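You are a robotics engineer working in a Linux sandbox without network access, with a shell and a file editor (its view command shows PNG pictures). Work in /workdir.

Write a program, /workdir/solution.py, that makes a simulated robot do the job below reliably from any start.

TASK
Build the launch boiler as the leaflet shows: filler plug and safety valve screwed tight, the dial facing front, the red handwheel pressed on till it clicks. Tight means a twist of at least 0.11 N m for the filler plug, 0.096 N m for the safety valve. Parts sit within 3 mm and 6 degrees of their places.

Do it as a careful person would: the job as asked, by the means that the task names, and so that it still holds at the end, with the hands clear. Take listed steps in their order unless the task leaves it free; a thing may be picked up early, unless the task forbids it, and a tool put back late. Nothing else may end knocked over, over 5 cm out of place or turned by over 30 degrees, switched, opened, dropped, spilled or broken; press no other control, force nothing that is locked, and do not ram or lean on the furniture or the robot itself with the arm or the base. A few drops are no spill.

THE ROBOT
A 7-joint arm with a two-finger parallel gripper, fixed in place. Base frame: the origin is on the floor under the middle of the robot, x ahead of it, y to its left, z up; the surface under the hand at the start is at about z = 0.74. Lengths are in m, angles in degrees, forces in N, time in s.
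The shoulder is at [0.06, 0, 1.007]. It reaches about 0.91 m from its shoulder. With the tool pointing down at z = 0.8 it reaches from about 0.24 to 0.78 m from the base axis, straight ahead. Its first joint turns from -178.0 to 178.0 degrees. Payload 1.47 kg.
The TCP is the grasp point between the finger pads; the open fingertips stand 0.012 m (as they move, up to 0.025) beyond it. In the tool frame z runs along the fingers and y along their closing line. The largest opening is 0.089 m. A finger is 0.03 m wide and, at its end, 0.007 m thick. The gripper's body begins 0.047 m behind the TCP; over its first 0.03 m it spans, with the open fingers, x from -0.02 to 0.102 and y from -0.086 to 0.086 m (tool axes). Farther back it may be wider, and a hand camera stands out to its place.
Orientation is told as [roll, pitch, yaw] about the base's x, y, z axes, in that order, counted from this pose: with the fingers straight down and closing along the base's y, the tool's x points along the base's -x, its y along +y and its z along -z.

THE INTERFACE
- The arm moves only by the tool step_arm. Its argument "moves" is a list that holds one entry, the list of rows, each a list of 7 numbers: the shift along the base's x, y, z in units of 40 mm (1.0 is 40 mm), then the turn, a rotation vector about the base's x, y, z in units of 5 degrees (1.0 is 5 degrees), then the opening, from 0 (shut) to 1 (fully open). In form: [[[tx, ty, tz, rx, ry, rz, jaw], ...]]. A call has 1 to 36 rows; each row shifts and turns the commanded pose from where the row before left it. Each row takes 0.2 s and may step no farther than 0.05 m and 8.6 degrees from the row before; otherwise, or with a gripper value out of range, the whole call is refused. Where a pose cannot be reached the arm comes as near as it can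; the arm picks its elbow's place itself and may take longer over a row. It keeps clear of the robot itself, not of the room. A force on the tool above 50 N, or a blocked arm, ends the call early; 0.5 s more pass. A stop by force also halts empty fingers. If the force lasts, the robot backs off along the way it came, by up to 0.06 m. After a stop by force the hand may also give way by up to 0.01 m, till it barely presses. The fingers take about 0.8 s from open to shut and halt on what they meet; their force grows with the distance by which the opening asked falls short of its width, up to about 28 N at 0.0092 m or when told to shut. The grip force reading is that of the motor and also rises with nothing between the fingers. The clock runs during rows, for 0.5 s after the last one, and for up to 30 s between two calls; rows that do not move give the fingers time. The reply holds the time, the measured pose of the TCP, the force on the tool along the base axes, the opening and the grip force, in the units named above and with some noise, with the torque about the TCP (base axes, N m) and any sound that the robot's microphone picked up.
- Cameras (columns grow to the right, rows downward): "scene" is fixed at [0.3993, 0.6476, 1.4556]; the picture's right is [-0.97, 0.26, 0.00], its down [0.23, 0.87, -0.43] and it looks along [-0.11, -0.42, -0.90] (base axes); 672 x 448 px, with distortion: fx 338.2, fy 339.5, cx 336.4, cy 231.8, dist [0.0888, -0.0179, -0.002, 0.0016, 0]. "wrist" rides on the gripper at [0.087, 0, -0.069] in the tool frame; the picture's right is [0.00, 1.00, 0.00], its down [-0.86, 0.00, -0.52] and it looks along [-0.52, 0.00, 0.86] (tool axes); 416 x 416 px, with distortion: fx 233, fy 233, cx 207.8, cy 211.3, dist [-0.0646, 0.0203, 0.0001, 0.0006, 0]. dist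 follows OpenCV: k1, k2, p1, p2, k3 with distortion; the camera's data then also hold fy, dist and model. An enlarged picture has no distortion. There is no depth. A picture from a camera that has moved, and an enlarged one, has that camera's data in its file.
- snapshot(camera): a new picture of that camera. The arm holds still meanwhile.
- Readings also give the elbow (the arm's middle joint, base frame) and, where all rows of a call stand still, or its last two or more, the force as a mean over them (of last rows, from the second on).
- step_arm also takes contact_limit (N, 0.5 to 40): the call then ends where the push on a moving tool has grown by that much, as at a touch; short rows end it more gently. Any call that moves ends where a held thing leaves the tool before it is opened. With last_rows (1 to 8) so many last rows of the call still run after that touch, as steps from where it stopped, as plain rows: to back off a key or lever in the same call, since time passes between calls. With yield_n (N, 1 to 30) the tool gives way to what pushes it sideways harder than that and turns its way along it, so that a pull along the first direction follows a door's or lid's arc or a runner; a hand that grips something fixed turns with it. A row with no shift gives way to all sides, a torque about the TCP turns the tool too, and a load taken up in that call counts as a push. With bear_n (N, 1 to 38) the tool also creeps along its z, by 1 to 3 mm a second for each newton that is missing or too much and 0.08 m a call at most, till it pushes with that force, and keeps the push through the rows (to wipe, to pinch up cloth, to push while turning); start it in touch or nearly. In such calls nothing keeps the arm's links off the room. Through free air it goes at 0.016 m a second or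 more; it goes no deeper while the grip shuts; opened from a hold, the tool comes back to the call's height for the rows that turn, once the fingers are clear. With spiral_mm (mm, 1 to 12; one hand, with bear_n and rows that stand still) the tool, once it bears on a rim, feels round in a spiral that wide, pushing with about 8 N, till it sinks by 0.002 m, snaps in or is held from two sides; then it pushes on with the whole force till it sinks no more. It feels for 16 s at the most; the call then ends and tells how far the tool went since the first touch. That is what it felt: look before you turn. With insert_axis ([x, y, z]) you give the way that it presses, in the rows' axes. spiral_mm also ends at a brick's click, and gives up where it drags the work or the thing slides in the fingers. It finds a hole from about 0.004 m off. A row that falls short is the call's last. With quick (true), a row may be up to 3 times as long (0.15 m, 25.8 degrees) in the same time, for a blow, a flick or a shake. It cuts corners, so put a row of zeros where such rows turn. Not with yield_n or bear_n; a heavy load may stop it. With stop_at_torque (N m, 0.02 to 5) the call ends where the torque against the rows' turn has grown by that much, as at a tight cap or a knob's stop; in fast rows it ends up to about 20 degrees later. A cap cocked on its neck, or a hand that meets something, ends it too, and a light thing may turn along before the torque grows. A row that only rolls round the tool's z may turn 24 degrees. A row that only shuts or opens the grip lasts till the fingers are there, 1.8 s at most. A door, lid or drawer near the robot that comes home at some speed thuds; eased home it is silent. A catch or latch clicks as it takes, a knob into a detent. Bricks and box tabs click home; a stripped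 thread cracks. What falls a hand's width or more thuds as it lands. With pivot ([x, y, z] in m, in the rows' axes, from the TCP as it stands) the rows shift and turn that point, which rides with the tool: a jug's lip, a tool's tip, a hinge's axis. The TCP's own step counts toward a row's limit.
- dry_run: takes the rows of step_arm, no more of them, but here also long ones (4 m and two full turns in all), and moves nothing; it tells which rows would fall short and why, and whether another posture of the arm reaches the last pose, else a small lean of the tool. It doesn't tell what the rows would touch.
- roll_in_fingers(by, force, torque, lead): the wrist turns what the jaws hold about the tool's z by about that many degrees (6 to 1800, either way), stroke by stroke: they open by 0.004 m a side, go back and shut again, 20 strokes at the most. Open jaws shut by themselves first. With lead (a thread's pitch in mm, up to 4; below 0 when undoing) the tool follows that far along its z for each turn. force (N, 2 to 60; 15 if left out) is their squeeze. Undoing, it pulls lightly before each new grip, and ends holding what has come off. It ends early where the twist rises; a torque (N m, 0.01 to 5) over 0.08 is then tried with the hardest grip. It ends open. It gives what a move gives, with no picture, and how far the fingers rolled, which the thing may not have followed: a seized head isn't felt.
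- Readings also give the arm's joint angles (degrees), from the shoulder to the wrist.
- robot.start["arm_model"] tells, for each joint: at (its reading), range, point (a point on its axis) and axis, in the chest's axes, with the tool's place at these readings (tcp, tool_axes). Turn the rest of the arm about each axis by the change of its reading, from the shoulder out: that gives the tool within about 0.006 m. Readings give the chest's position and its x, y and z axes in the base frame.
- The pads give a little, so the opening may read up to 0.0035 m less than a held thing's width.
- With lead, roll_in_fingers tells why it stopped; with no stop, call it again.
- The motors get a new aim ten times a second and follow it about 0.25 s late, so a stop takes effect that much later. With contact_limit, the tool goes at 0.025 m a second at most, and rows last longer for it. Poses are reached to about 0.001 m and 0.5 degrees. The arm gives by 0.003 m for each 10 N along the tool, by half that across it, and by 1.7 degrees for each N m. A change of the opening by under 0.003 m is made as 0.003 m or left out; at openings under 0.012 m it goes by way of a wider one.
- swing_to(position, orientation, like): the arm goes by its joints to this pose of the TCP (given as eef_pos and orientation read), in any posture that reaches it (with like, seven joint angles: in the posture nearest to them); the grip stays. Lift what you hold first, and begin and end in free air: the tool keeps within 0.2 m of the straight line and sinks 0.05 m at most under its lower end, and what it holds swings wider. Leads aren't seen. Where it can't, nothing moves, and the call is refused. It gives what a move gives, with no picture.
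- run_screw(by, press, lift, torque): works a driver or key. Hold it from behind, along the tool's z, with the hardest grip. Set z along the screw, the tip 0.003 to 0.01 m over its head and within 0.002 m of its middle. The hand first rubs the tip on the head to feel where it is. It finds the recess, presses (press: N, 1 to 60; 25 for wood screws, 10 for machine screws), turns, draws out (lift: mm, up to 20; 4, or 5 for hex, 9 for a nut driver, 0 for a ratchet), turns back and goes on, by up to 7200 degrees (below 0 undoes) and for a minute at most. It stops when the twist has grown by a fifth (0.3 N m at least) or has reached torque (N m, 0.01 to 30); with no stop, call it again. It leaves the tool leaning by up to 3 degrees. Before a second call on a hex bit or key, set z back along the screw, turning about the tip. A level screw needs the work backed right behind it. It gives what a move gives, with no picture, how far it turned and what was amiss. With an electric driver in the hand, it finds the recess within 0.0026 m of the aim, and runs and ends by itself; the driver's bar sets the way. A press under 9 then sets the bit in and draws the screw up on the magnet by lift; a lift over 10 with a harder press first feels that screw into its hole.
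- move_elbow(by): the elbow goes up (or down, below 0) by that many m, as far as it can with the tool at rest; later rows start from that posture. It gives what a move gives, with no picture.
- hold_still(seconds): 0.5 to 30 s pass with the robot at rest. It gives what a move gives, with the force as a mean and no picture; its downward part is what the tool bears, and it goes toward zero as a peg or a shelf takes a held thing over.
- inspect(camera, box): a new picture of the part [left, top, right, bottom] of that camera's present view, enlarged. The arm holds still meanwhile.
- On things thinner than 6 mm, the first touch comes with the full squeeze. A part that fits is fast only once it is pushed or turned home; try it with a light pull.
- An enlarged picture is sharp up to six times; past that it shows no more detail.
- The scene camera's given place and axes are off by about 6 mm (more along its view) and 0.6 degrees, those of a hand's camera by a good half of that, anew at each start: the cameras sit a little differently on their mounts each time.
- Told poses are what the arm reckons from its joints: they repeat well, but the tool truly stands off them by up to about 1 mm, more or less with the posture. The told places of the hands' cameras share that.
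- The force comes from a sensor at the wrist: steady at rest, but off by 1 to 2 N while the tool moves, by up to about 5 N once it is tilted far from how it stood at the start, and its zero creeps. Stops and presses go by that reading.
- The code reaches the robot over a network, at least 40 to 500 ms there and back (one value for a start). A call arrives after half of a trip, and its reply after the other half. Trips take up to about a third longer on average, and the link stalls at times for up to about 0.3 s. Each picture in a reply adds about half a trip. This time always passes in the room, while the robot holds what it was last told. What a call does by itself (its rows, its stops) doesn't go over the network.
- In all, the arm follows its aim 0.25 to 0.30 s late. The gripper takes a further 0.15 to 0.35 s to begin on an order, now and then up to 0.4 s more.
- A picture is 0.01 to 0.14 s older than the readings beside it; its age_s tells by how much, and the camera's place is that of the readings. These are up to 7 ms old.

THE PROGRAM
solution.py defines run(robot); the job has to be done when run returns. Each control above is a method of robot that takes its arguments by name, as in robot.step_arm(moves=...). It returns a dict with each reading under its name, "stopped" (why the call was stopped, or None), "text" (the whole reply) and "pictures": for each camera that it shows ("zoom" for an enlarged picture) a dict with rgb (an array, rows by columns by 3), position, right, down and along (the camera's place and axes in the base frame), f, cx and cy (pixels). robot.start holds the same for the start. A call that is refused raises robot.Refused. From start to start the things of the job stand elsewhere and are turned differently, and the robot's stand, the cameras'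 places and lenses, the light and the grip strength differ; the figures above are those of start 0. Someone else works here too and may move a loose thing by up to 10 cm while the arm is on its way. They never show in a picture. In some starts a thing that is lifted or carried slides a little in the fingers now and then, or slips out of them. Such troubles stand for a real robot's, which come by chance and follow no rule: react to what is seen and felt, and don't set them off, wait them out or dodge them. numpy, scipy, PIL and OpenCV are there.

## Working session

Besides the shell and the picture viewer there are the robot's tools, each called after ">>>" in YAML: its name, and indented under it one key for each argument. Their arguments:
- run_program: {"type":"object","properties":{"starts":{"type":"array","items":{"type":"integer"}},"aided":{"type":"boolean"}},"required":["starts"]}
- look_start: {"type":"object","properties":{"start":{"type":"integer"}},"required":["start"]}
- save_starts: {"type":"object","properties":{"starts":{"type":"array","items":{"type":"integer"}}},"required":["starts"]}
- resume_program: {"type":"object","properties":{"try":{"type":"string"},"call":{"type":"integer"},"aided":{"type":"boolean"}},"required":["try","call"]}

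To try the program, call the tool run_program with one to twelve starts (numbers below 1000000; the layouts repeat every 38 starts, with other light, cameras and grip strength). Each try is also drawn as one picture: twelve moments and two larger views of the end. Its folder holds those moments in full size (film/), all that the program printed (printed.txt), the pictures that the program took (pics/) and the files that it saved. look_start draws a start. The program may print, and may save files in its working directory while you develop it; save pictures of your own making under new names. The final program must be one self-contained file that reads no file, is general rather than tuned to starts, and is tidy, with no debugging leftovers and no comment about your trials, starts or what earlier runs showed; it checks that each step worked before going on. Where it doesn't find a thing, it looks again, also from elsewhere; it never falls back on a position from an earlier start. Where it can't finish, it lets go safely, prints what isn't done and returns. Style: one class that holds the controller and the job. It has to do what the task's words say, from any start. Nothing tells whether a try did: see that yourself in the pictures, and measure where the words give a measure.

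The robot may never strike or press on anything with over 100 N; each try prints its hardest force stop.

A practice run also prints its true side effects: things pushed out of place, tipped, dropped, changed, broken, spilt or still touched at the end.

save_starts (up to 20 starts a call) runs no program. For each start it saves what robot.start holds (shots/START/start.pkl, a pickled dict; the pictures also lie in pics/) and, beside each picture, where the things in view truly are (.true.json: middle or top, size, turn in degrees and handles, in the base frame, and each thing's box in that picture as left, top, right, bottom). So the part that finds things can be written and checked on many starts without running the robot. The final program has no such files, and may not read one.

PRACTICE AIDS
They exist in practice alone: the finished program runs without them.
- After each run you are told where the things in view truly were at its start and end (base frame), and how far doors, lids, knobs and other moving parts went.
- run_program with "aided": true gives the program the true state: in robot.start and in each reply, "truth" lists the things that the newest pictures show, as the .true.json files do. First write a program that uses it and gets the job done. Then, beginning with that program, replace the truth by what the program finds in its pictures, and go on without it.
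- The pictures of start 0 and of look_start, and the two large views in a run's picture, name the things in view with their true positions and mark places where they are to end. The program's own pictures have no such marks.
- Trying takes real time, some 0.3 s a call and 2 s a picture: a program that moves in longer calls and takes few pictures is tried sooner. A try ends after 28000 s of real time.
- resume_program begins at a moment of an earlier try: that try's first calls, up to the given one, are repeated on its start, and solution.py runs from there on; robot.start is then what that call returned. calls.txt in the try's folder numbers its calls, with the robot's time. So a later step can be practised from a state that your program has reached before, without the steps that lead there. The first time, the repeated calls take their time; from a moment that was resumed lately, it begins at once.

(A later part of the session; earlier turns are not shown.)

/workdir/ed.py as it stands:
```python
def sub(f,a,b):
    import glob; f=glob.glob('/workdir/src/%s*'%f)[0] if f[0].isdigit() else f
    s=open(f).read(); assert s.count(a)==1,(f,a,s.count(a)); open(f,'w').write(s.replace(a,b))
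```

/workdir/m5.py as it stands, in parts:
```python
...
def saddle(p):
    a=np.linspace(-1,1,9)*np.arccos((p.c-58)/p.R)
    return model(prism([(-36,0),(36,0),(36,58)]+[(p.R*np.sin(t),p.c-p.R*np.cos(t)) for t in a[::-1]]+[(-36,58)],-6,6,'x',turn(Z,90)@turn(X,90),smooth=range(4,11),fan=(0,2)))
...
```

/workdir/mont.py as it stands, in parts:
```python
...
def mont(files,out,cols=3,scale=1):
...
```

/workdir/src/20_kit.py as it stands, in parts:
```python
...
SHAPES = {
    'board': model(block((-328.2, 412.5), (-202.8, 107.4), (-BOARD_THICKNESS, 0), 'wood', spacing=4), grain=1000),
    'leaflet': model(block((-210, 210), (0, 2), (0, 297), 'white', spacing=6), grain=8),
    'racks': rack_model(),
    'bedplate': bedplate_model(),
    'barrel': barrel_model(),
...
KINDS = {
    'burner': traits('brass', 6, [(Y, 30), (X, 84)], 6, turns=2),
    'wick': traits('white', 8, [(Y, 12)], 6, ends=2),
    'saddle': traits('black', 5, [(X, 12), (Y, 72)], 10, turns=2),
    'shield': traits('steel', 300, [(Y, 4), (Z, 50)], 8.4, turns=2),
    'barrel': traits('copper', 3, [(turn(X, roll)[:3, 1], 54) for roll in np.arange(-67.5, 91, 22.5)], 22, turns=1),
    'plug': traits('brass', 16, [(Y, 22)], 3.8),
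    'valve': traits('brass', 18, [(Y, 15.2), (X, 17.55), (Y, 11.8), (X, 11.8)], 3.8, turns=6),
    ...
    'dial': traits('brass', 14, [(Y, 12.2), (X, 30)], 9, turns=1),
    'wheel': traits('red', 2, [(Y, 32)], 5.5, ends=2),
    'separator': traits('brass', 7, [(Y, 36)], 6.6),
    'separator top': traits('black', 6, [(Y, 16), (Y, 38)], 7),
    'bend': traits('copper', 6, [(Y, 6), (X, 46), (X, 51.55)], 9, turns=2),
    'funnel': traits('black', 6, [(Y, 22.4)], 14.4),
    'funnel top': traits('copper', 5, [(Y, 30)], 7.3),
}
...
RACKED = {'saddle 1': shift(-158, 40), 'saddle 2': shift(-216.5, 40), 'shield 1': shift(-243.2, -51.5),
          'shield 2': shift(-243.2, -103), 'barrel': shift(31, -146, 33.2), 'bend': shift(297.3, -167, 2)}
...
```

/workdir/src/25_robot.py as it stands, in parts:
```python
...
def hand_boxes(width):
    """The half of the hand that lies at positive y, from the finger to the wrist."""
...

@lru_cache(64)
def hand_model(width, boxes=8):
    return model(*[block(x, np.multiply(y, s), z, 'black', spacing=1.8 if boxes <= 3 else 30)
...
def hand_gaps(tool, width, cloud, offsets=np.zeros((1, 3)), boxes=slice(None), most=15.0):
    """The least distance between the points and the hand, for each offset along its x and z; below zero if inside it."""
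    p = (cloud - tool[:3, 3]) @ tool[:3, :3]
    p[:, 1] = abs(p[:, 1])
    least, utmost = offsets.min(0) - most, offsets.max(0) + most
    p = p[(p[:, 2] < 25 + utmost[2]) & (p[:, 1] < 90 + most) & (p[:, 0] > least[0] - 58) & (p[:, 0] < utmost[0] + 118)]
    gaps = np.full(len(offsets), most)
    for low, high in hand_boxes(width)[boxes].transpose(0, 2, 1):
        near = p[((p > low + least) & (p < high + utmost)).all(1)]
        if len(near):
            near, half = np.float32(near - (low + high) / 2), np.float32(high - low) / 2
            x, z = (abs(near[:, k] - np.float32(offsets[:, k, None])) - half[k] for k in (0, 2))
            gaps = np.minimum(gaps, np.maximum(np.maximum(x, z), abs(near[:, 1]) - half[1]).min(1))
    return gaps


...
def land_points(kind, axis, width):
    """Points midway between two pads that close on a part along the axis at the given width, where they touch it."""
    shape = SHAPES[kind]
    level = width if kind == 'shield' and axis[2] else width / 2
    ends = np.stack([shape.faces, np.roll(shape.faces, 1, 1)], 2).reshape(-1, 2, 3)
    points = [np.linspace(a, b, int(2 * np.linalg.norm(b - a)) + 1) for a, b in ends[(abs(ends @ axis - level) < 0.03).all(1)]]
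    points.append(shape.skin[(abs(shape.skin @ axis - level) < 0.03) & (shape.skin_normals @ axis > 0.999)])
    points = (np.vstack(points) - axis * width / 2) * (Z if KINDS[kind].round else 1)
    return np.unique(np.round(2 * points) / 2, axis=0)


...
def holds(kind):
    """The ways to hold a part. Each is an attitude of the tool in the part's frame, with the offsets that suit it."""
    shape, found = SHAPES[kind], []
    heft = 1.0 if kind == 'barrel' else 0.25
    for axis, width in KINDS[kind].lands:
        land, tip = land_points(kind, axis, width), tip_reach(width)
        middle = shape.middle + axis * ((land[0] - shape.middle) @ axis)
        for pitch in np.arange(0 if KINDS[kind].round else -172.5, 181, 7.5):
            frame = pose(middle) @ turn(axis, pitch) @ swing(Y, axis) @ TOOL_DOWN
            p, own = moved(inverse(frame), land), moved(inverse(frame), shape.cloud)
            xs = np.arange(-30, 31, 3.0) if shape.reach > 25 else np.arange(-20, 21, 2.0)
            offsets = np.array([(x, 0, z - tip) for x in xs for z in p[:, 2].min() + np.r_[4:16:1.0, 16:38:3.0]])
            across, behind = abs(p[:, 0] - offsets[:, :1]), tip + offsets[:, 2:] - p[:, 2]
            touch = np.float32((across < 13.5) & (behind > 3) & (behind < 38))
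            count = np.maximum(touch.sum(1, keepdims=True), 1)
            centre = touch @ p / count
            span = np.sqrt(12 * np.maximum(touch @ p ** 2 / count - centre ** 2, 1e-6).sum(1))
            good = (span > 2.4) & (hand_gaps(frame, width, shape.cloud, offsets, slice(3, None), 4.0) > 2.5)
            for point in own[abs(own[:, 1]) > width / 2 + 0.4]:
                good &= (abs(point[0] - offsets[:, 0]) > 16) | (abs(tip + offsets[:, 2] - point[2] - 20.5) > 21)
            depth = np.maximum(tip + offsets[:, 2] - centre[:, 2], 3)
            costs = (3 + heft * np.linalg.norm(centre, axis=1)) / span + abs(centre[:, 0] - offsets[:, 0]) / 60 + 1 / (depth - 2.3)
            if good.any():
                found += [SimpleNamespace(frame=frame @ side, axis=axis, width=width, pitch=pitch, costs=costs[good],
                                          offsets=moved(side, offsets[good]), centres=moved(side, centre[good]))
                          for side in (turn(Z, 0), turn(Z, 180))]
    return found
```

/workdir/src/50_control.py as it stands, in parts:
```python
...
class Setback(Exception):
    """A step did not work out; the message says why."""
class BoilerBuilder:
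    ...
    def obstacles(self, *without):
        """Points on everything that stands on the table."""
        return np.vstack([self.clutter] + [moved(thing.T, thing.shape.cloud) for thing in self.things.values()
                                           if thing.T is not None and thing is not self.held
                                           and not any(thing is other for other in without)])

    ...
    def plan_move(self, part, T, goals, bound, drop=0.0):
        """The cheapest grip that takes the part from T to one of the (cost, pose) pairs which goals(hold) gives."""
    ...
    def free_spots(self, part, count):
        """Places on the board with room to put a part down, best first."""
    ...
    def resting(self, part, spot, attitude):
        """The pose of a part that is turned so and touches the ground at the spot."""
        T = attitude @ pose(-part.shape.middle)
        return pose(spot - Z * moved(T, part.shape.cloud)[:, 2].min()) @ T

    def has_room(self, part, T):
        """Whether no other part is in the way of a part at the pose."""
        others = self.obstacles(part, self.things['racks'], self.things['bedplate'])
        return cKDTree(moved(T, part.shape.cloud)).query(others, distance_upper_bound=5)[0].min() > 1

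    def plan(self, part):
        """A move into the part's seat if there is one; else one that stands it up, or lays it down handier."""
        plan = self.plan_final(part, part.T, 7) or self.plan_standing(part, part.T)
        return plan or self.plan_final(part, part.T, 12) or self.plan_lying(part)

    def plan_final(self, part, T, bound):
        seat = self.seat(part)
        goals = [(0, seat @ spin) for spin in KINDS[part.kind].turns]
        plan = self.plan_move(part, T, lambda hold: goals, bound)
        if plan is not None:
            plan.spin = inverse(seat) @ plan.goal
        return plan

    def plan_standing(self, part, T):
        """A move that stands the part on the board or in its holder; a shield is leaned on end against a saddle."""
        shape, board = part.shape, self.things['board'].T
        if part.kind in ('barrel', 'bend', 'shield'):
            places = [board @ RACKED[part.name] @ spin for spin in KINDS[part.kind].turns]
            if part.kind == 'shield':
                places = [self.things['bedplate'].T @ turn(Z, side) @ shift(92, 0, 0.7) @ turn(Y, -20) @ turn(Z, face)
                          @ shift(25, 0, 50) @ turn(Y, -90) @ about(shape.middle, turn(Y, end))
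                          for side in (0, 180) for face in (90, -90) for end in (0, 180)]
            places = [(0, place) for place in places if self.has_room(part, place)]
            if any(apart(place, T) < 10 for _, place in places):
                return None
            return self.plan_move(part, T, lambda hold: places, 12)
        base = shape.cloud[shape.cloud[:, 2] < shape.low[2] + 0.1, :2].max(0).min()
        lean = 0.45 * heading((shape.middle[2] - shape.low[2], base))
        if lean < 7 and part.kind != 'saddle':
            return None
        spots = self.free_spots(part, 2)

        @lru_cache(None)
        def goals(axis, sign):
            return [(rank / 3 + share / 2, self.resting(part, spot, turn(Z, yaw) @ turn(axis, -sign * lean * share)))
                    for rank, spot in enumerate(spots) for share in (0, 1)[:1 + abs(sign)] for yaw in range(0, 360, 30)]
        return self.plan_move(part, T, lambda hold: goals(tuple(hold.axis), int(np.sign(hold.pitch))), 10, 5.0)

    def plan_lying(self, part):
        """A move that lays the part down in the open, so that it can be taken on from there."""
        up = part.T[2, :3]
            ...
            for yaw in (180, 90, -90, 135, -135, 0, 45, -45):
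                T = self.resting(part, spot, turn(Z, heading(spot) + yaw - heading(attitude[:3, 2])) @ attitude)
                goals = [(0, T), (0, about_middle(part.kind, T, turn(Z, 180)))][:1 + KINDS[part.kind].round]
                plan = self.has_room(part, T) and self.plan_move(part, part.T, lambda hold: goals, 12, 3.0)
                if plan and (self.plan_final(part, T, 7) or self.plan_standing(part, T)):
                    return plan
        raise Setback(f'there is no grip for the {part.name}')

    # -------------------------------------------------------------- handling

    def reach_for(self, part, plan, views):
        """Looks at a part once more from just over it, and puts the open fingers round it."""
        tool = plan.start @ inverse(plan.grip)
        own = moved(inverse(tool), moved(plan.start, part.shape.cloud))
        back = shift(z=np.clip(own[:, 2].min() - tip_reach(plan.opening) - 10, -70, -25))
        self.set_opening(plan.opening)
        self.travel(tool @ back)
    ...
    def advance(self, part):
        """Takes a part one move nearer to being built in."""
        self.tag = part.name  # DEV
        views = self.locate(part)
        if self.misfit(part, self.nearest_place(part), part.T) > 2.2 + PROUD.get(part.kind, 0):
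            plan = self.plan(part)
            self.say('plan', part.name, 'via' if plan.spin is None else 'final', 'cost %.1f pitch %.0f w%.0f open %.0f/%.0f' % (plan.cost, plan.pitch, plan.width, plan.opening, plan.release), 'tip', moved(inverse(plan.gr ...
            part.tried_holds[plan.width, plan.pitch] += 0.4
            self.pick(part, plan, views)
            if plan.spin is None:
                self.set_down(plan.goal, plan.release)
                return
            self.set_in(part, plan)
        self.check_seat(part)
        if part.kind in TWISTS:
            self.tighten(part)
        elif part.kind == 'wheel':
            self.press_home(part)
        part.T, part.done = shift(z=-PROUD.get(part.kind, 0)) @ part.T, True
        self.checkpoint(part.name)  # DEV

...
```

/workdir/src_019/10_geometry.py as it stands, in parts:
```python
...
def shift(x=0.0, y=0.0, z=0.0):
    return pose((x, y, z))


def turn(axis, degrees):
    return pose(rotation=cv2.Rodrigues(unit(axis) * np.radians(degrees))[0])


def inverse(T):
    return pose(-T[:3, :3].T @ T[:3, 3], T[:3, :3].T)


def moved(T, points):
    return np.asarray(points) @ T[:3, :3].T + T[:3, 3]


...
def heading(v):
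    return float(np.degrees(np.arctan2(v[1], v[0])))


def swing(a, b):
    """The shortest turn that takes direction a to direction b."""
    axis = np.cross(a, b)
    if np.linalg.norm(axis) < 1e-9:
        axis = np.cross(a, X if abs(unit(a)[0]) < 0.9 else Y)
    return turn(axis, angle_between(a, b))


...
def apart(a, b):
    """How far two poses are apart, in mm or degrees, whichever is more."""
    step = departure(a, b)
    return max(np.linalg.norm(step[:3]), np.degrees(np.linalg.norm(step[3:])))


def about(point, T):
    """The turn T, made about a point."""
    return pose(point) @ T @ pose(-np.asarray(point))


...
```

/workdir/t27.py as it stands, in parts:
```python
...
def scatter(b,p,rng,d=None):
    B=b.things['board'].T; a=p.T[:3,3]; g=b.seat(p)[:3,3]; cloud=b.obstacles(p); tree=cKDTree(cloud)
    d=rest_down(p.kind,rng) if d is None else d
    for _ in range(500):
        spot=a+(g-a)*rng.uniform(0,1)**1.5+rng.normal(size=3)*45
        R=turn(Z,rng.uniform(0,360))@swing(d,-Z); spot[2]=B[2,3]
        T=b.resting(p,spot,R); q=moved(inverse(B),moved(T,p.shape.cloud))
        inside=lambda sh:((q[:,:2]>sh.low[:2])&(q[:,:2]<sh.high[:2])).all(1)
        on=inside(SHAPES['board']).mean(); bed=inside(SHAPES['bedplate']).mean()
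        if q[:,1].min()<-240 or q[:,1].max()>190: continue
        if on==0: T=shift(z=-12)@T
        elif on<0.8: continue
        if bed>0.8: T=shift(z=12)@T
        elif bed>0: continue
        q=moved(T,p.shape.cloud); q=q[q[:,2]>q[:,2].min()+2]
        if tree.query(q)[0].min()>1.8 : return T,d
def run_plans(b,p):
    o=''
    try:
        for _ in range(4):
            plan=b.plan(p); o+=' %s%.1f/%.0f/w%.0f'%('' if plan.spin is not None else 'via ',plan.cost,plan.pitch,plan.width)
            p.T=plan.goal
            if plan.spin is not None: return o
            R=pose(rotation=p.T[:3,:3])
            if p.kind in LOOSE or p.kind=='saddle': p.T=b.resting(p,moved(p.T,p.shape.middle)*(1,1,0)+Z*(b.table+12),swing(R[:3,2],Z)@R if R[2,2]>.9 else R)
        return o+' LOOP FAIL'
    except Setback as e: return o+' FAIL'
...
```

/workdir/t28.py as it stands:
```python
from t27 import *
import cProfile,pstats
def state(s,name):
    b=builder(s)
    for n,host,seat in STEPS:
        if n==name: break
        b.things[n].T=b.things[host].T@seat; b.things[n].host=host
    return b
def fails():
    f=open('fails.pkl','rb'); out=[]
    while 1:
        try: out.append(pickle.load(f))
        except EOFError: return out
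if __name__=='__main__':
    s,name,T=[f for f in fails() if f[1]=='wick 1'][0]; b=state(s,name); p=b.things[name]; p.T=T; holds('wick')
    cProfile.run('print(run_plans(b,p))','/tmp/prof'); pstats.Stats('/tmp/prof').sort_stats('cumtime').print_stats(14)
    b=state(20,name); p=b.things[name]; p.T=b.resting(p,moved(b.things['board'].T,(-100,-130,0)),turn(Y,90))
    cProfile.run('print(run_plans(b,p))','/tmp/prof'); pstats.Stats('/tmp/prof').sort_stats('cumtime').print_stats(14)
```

```bash
cd /workdir && cat > /tmp/e3.py <<'EOF'
import sys; sys.path.insert(0,'/workdir')
from ed import sub
a=open('/workdir/src/25_robot.py').read()
i=a.index("    p = (cloud - tool[:3, 3]) @ tool[:3, :3]\n    p[:, 1]"); j=a.index("@lru_cache(64)\ndef hand_corners")
a=a[:i]+'''    p = np.float32(tool[:3, :3].T @ cloud.T - (tool[:3, 3] @ tool[:3, :3])[:, None])
    p[1] = abs(p[1])
    ranges, offsets = np.float32(hand_boxes(width)[boxes]), np.float32(offsets)
    wide = ranges + np.c_[offsets.min(0) - most, offsets.max(0) + most]
    p = p[:, ((p > wide[..., :1].min(0)) & (p < wide[..., 1:].max(0))).all(0)]
    gaps = np.full(len(offsets), most)
    for box, bounds in zip(ranges, wide):
        near = p[:, ((p > bounds[:, :1]) & (p < bounds[:, 1:])).all(0)] - box.mean(1, keepdims=True)
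        if near.size:
            half = (box[:, 1] - box[:, 0]) / 2
            x, z = (abs(near[k] - offsets[:, k, None]) - half[k] for k in (0, 2))
            gaps = np.minimum(gaps, np.maximum(np.maximum(x, z, out=x), abs(near[1]) - half[1], out=x).min(1))
    return gaps


'''+a[j:]
open('/workdir/src/25_robot.py','w').write(a)
sub('25',"level = width if kind == 'shield' and axis[2] else width / 2","level = width if axis is Z else width / 2")
sub('25',"(Z if KINDS[kind].round else 1)","(Z if KINDS[kind].round and axis is not Z else 1)")
sub('25',"""        for pitch in np.arange(0 if KINDS[kind].round else -172.5, 181, 7.5):
""","""        pitches = np.arange(-172.5, 181, 7.5)
        if KINDS[kind].round:
            pitches = [0] if axis is Z else pitches[pitches >= 0]
        for pitch in pitches:
""")
sub('20',"[(Y, 12)], 6, ends=2","[(Y, 12), (Z, 16)], 6, ends=2")
sub('20',"[(Y, 22)], 3.8","[(Y, 22), (Z, 22)], 3.8")
sub('20',"[(Y, 32)], 5.5","[(Y, 32), (Z, 8.8)], 5.5")
sub('20',"[(Y, 36)], 6.6","[(Y, 36), (Z, 62)], 6.6")
sub('20',"[(Y, 16), (Y, 38)], 7","[(Y, 16), (Y, 38), (Z, 26)], 7")
sub('20',"[(Y, 30)], 7.3","[(Y, 30), (Z, 21)], 7.3")
a=open('/workdir/src/50_control.py').read()
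i=a.index("    def plan(self, part):"); j=a.index("    # -------------------------------------------------------------- handling")
a=a[:i]+'''    def plan(self, part):
        """A move into the part's seat if there is one; else one that stands it up, or lays it down handier."""
        plan = self.plan_final(part, part.T, 7) or self.plan_standing(part, part.T) or self.plan_final(part, part.T, 14)
        return plan or self.plan_lying(part)

    def plan_final(self, part, T, bound):
        seat = self.seat(part)
        goals = [(0, seat @ spin) for spin in KINDS[part.kind].turns]
        plan = self.plan_move(part, T, lambda hold: goals, bound)
        if plan is not None:
            plan.spin = inverse(seat) @ plan.goal
        return plan

    def plan_standing(self, part, T):
        """A move that stands the part on the board or in its holder; a shield is leaned on end against a saddle."""
        shape, board = part.shape, self.things['board'].T
        if part.kind in ('barrel', 'bend', 'shield'):
            places = [board @ RACKED[part.name] @ spin for spin in KINDS[part.kind].turns]
            if part.kind == 'shield':
                places = [self.things['bedplate'].T @ turn(Z, side) @ shift(92, 0, 0.7) @ turn(Y, -20) @ turn(Z, face)
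                          @ shift(25, 0, 50) @ turn(Y, -90) @ about(shape.middle, turn(Y, end))
                          for side in (0, 180) for face in (90, -90) for end in (0, 180)]
            if any(apart(place, T) < 15 for place in places):
                return None
            sequels = [(self.plan_final(part, place, 14), place) for place in places if self.has_room(part, place)]
            places = [(sequel.cost / 4, place) for sequel, place in sequels if sequel]
            return self.plan_move(part, T, lambda hold: places, 16)
        base = shape.cloud[shape.cloud[:, 2] < shape.low[2] + 0.1, :2].max(0).min()
        lean = 0.45 * heading((shape.middle[2] - shape.low[2], base))
        if lean < 7 and part.kind != 'saddle':
            return None
        spots = self.free_spots(part, 2)

        @lru_cache(None)
        def goals(axis, sign):
            return [(rank / 3 + share / 2, self.resting(part, spot, turn(Z, yaw) @ turn(axis, -sign * lean * share)))
                    for rank, spot in enumerate(spots) for share in (0, 1)[:1 + abs(sign)] for yaw in range(0, 360, 30)]
        return self.plan_move(part, T, lambda hold: goals(tuple(hold.axis), int(np.sign(hold.pitch))), 12, 5.0)

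    def plan_lying(self, part):
        """A move that lays the part down in the open, so that it can be taken on from there."""
        attitudes = [turn(Y, 90)]
        if part.kind == 'barrel':
            attitudes = [turn(X, 48), turn(X, -48)]
        elif not KINDS[part.kind].round:
            flat = KINDS[part.kind].lands[0][0]
            attitudes = [swing(flat, Z), swing(-flat, Z)]
        goals = [self.resting(part, spot, turn(Z, heading(spot) + yaw) @ attitude)
                 for spot in self.free_spots(part, 3) for attitude in attitudes for yaw in range(0, 360, 45)]
        goals = [(0, T) for T in goals if self.has_room(part, T)]
        for _ in range(8):
            plan = self.plan_move(part, part.T, lambda hold: goals, 16, 3.0)
            if plan is None or self.plan_final(part, plan.goal, 7) or self.plan_standing(part, plan.goal):
                return plan
            goals = [(0, T) for _, T in goals if apart(T, plan.goal) > 5]
        return None

'''+a[j:]
open('/workdir/src/50_control.py','w').write(a)
sub('50',"""            plan = self.plan(part)
""","""            plan = self.plan(part)
            if plan is None:
                raise Setback(f'there is no grip for the {part.name}')
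""")
sub('/workdir/t27.py',"plan=b.plan(p); o+=","plan=b.plan(p)\n            if plan is None: return o+' FAIL'\n            o+=")
sub('/workdir/t27.py',"for _ in range(500):","for _ in range(20000):")
sub('/workdir/t27.py',"rng.normal(size=3)*45","rng.normal(size=3)*(45+_/50)")
sub('/workdir/t27.py',"(44 if 0 else 0)" ,"") if 0 else 0
sub('/workdir/t21.py',"plan=b.plan(p); o+=","plan=b.plan(p)\n                if plan is None: raise Setback('x')\n                o+=")
EOF
python /tmp/e3.py && sh mk.sh && python t20.py && rm -f fails.pkl; (timeout 500 python t27.py 7 6 wick shield burner barrel plug valve > /tmp/o1.txt 2>&1 & timeout 500 python t27.py 20 6 dome dial wheel separator 'separator top' bend funnel 'funnel top' > /tmp/o2.txt 2>&1; wait); cat /tmp/o1.txt /tmp/o2.txt
```

```text
burner 192 0.2s [((np.float64(0.0), np.float64(1.0), np.float64(0.0)), 30, np.float64(0.16)), ((np.float64(1.0), np.float64(0.0), np.float64(0.0)), 84, np.float64(0.16))]
wick 52 0.0s [((np.float64(0.0), np.float64(1.0), np.float64(0.0)), 12, np.float64(0.25)), ((np.float64(0.0), np.float64(0.0), np.float64(1.0)), 16, np.float64(0.28))]
saddle 192 0.6s [((np.float64(1.0), np.float64(0.0), np.float64(0.0)), 12, np.float64(0.23)), ((np.float64(0.0), np.float64(1.0), np.float64(0.0)), 72, np.float64(0.14))]
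shield 192 0.5s [((np.float64(0.0), np.float64(1.0), np.float64(0.0)), 4, np.float64(0.21)), ((np.float64(0.0), np.float64(0.0), np.float64(1.0)), 50, np.float64(0.15))]
barrel 350 2.8s [((np.float64(0.0), np.float64(0.38), np.float64(-0.92)), 54, np.float64(0.85)), ((np.float64(0.0), np.float64(0.71), np.float64(-0.71)), 54, np.float64(0.38)), ((np.float64(0.0), np.float64(0.92), np.float64(-0.38)), 54, np.float64(0.42)), ((np.float64(0.0), np.float64(1.0), np.float64(0.0)), 54, np.float64(0.44))]
plug 52 0.0s [((np.float64(0.0), np.float64(1.0), np.float64(0.0)), 22, np.float64(0.38)), ((np.float64(0.0), np.float64(0.0), np.float64(1.0)), 22, np.float64(0.17))]
valve 174 0.2s [((np.float64(0.0), np.float64(1.0), np.float64(0.0)), 15.2, np.float64(0.44)), ((np.float64(1.0), np.float64(0.0), np.float64(0.0)), 17.55, np.float64(0.44)), ((np.float64(0.0), np.float64(1.0), np.float64(0.0)), 11.8, np.float64(0.75)), ((np.float64(1.0), np.float64(0.0), np.float64(0.0)), 11.8, np.float64(0.75))]
dome 50 0.0s [((np.float64(0.0), np.float64(1.0), np.float64(0.0)), 30, np.float64(0.35))]
dial 192 0.2s [((np.float64(0.0), np.float64(1.0), np.float64(0.0)), 12.2, np.float64(0.24)), ((np.float64(1.0), np.float64(0.0), np.float64(0.0)), 30, np.float64(0.59))]
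wheel 52 0.0s [((np.float64(0.0), np.float64(1.0), np.float64(0.0)), 32, np.float64(0.51)), ((np.float64(0.0), np.float64(0.0), np.float64(1.0)), 8.8, np.float64(0.15))]
separator 52 0.0s [((np.float64(0.0), np.float64(1.0), np.float64(0.0)), 36, np.float64(0.16)), ((np.float64(0.0), np.float64(0.0), np.float64(1.0)), 62, np.float64(0.24))]
separator top 80 0.2s [((np.float64(0.0), np.float64(1.0), np.float64(0.0)), 16, np.float64(0.84)), ((np.float64(0.0), np.float64(1.0), np.float64(0.0)), 38, np.float64(0.72)), ((np.float64(0.0), np.float64(0.0), np.float64(1.0)), 26, np.float64(0.2))]
bend 288 0.3s [((np.float64(0.0), np.float64(1.0), np.float64(0.0)), 6, np.float64(0.28)), ((np.float64(1.0), np.float64(0.0), np.float64(0.0)), 46, np.float64(0.45)), ((np.float64(1.0), np.float64(0.0), np.float64(0.0)), 51.55, np.float64(0.66))]
funnel 42 0.1s [((np.float64(0.0), np.float64(1.0), np.float64(0.0)), 22.4, np.float64(0.15))]
funnel top 52 0.0s [((np.float64(0.0), np.float64(1.0), np.float64(0.0)), 30, np.float64(0.59)), ((np.float64(0.0), np.float64(0.0), np.float64(1.0)), 21, np.float64(0.14))]
7 burner : d[-..-1.] 1.0/0/w30 | d[.-.-1.] 1.0/0/w30 | d[-.-.1.] via 5.5/165/w84 via 3.0/60/w84 1.0/0/w30 | d[-.-1..] via 4.4/-68/w84 1.0/0/w30 | d[.-.1.] via 4.9/128/w84 via 3.1/60/w84 1.0/0/w30 | d[.-.-1.] 1.2/0/w30
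7 wick 1 : d[-.4-.9-.] via 9.6/82/w12 2.7/0/w12 | d[.21.-.] via 9.9/82/w12 2.7/0/w12 | d[-.6.8.] via 9.4/45/w12 2.7/0/w12 | d[-.11..] via 9.9/82/w12 2.7/0/w12 | d[-.11.-.] via 9.3/38/w12 2.7/0/w12 | d[.9.4.]@-190,81,6 FAIL
7 shield 1 : d[-.1..] via 9.8/0/w50 8.4/45/w4 | d[.-1.-.] via 9.8/180/w50 8.4/-45/w4 | d[-.-1.-.] via 10.0/180/w50 8.4/-45/w4 | d[-.1..] via 10.3/0/w50 8.4/45/w4 | d[.-1.-.] via 9.9/180/w50 8.4/-45/w4 | d[.1.-.] via 9.9/8/w50 8.4/45/w4
7 barrel : d[-.-.9.5]@-123,-151,26 FAIL | d[-..7-.7] 4.8/0/w54 | d[-..7-.7] 5.7/0/w54 | d[-.-.9.5]@-105,-133,26 FAIL | d[-..7-.7] 4.5/0/w54 | d[-..9.5]@-121,-112,26 FAIL
7 plug : d[-.6.6-.5] 3.2/38/w22 | d[.3.9-.]@87,20,23 FAIL | d[-.21..]@130,32,23 FAIL | d[-.-.1.]@90,-8,23 FAIL | d[.7.7.] 5.1/68/w22 | d[.9.4.]@155,34,23 FAIL
7 valve : d[-.9.5-.] 6.4/45/w18 | d[-.-1..] 6.8/38/w18 | d[.9-.5.]@206,-131,7 FAIL | d[-.1.-.]@47,-135,8 FAIL | d[-.9-.5.] 7.5/45/w12 | d[-.9.5.] 7.6/82/w12
20 dome : d[-.8.6.] via 9.2/82/w30 1.4/0/w30 | d[-1...] via 6.2/82/w30 1.4/0/w30 | d[.6.8.] via 8.1/82/w30 1.4/0/w30 | d[.7.7.]@109,9,26 FAIL | d[.4.9.] via 6.6/82/w30 1.4/0/w30 | d[.7-.7.] 5.9/45/w30
20 dial : d[.-1.-.]@145,-78,6 FAIL | d[.1.-.] 9.7/68/w30 | d[-.1.-.]@9,-72,6 FAIL | d[-.1.-.] 10.6/60/w30 | d[.1.-.]@274,-52,6 FAIL | d[-.-1.-.]@136,30,18 FAIL
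20 wheel : d[-.-.1.] 4.0/15/w32 | d[-.-.-1.] 2.6/0/w32 | d[.-.1.] 2.6/0/w32 | d[..-1.] 2.6/0/w32 | d[.-.1.] 2.7/0/w32 | d[-..1.] 2.6/0/w32
20 separator : d[-.1-1.-.] 5.0/75/w36 | d[-.1-1..] 3.4/38/w36 | d[-.8.6-.] 5.1/68/w36 | d[-.-.-1.] 0.9/0/w36 | d[-.21..] 5.0/68/w36 | d[-.6-.8.] 4.4/60/w36
20 separator top : d[.-.-1.] 1.4/0/w16 | d[-.4-.7.6]@334,123,1 FAIL | d[..-1.] 1.6/0/w16 | d[..-1.] 1.4/0/w16 | d[-.-.-1.] 1.4/0/w16 | d[.4-.7.6]@108,8,26 FAIL
20 bend : d[-.-1..1] via 4.7/-98/w46 via 7.5/-30/w46 0.9/0/w6 | d[-.1..1] via 4.9/98/w46 via 11.3/60/w46 0.9/0/w6 | d[-.1..1] via 4.2/98/w52 via 11.3/60/w46 0.9/0/w6 | d[.1..1] via 4.4/90/w52 via 11.3/60/w46 0.9/0/w6 | d[-.-1..1] via 4.2/-98/w52 via 7.4/-30/w46 0.9/0/w6 | d[-.1..1] via 4.9/98/w46 via 11.3/60/w46 0.9/0/w6
20 funnel : d[.4.9.] 5.7/68/w22 | d[.2-1..] 4.3/45/w22 | d[-.7-.7.] 5.8/75/w22 | d[-.9-.5.] 6.8/68/w22 | d[-.9-.3.] via 11.5/38/w22 0.9/0/w22 | d[-.9.5.] 5.1/68/w22
20 funnel top : d[-.1.9-.4] 3.2/45/w30 | d[.4-.8-.4] 3.4/45/w30 | d[-.7.5-.4]@113,9,24 FAIL (26s) | d[.7.6-.4] 5.1/60/w30 | d[-.-.1.]@269,59,10 FAIL | d[..1.]@130,-29,22 FAIL
```

```bash
cd /workdir && cat > t29.py <<'EOF'
from t28 import *
def topdown(b,p,extra=(),half=110,px=330,label=''):
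    B=inverse(b.things['board'].T); c=moved(B,moved(p.T,p.shape.middle)); im=np.full((px,px,3),40,np.uint8); k=px/2/half
    f=lambda q: np.c_[(q[:,0]-c[0])*k+px/2,px/2-(q[:,1]-c[1])*k].astype(int)
    a=f(np.array([SHAPES['board'].low,SHAPES['board'].high])); cv2.rectangle(im,tuple(map(int,a[0])),tuple(map(int,a[1])),(70,80,90),-1)
    q=moved(B,b.obstacles(p)); q=q[q[:,2]>1]; q=q[np.argsort(q[:,2])]
    for u,z in zip(f(q),q[:,2]): cv2.circle(im,tuple(map(int,u)),2,cv2.applyColorMap(np.uint8([[min(255,z*2.5+20)]]),cv2.COLORMAP_JET)[0,0].tolist(),-1)
    for u in f(moved(B@p.T,p.shape.cloud)): cv2.circle(im,tuple(map(int,u)),1,(255,255,255),-1)
    for P,col in extra:
        for u in f(moved(B,P)): cv2.circle(im,tuple(map(int,u)),1,col,-1)
    cv2.putText(im,label,(4,14),0,0.45,(0,255,255),1); return im
if __name__=='__main__':
    ims=[]
    for i,(s,name,T) in enumerate(fails()):
        b=state(s,name); p=b.things[name]; p.T=T; ims.append(topdown(b,p,label='%d %s'%(i,name)))
    mont(ims,'v/a.png',5)
EOF
python t29.py
```

```text
Still running in the background as job /tmp/bash_jobs.1000/b445a0d56845 (pid 6218).
```

View /workdir/v/a.png

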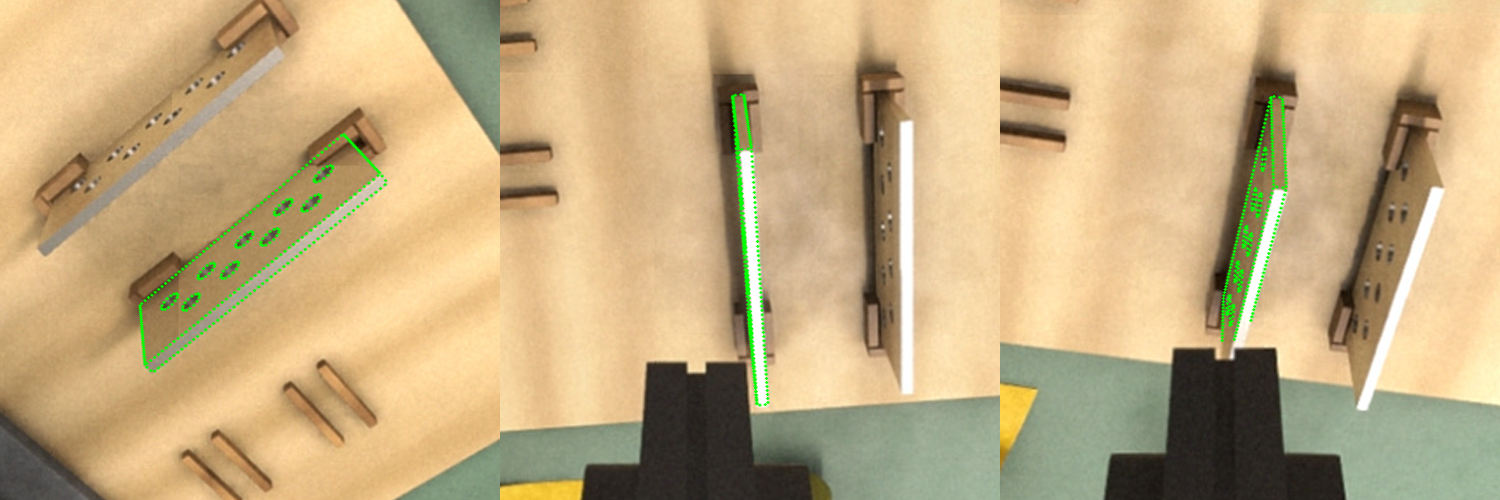

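```bash
cd /workdir && kill -- -$(cat /tmp/bash_jobs.1000/b445a0d56845/pid); python - <<'EOF'
from ed import sub
sub('/workdir/t29.py',"cv2.applyColorMap(np.uint8([[min(255,z*2.5+20)]]),cv2.COLORMAP_JET)[0,0].tolist()","LUT[int(min(255,z*2.5+20))]")
sub('/workdir/t29.py',"def topdown(","LUT=cv2.applyColorMap(np.uint8([np.arange(256)]),cv2.COLORMAP_JET)[0].tolist()\ndef topdown(")
EOF
timeout 200 python t29.py
```

```text
(no output)
```

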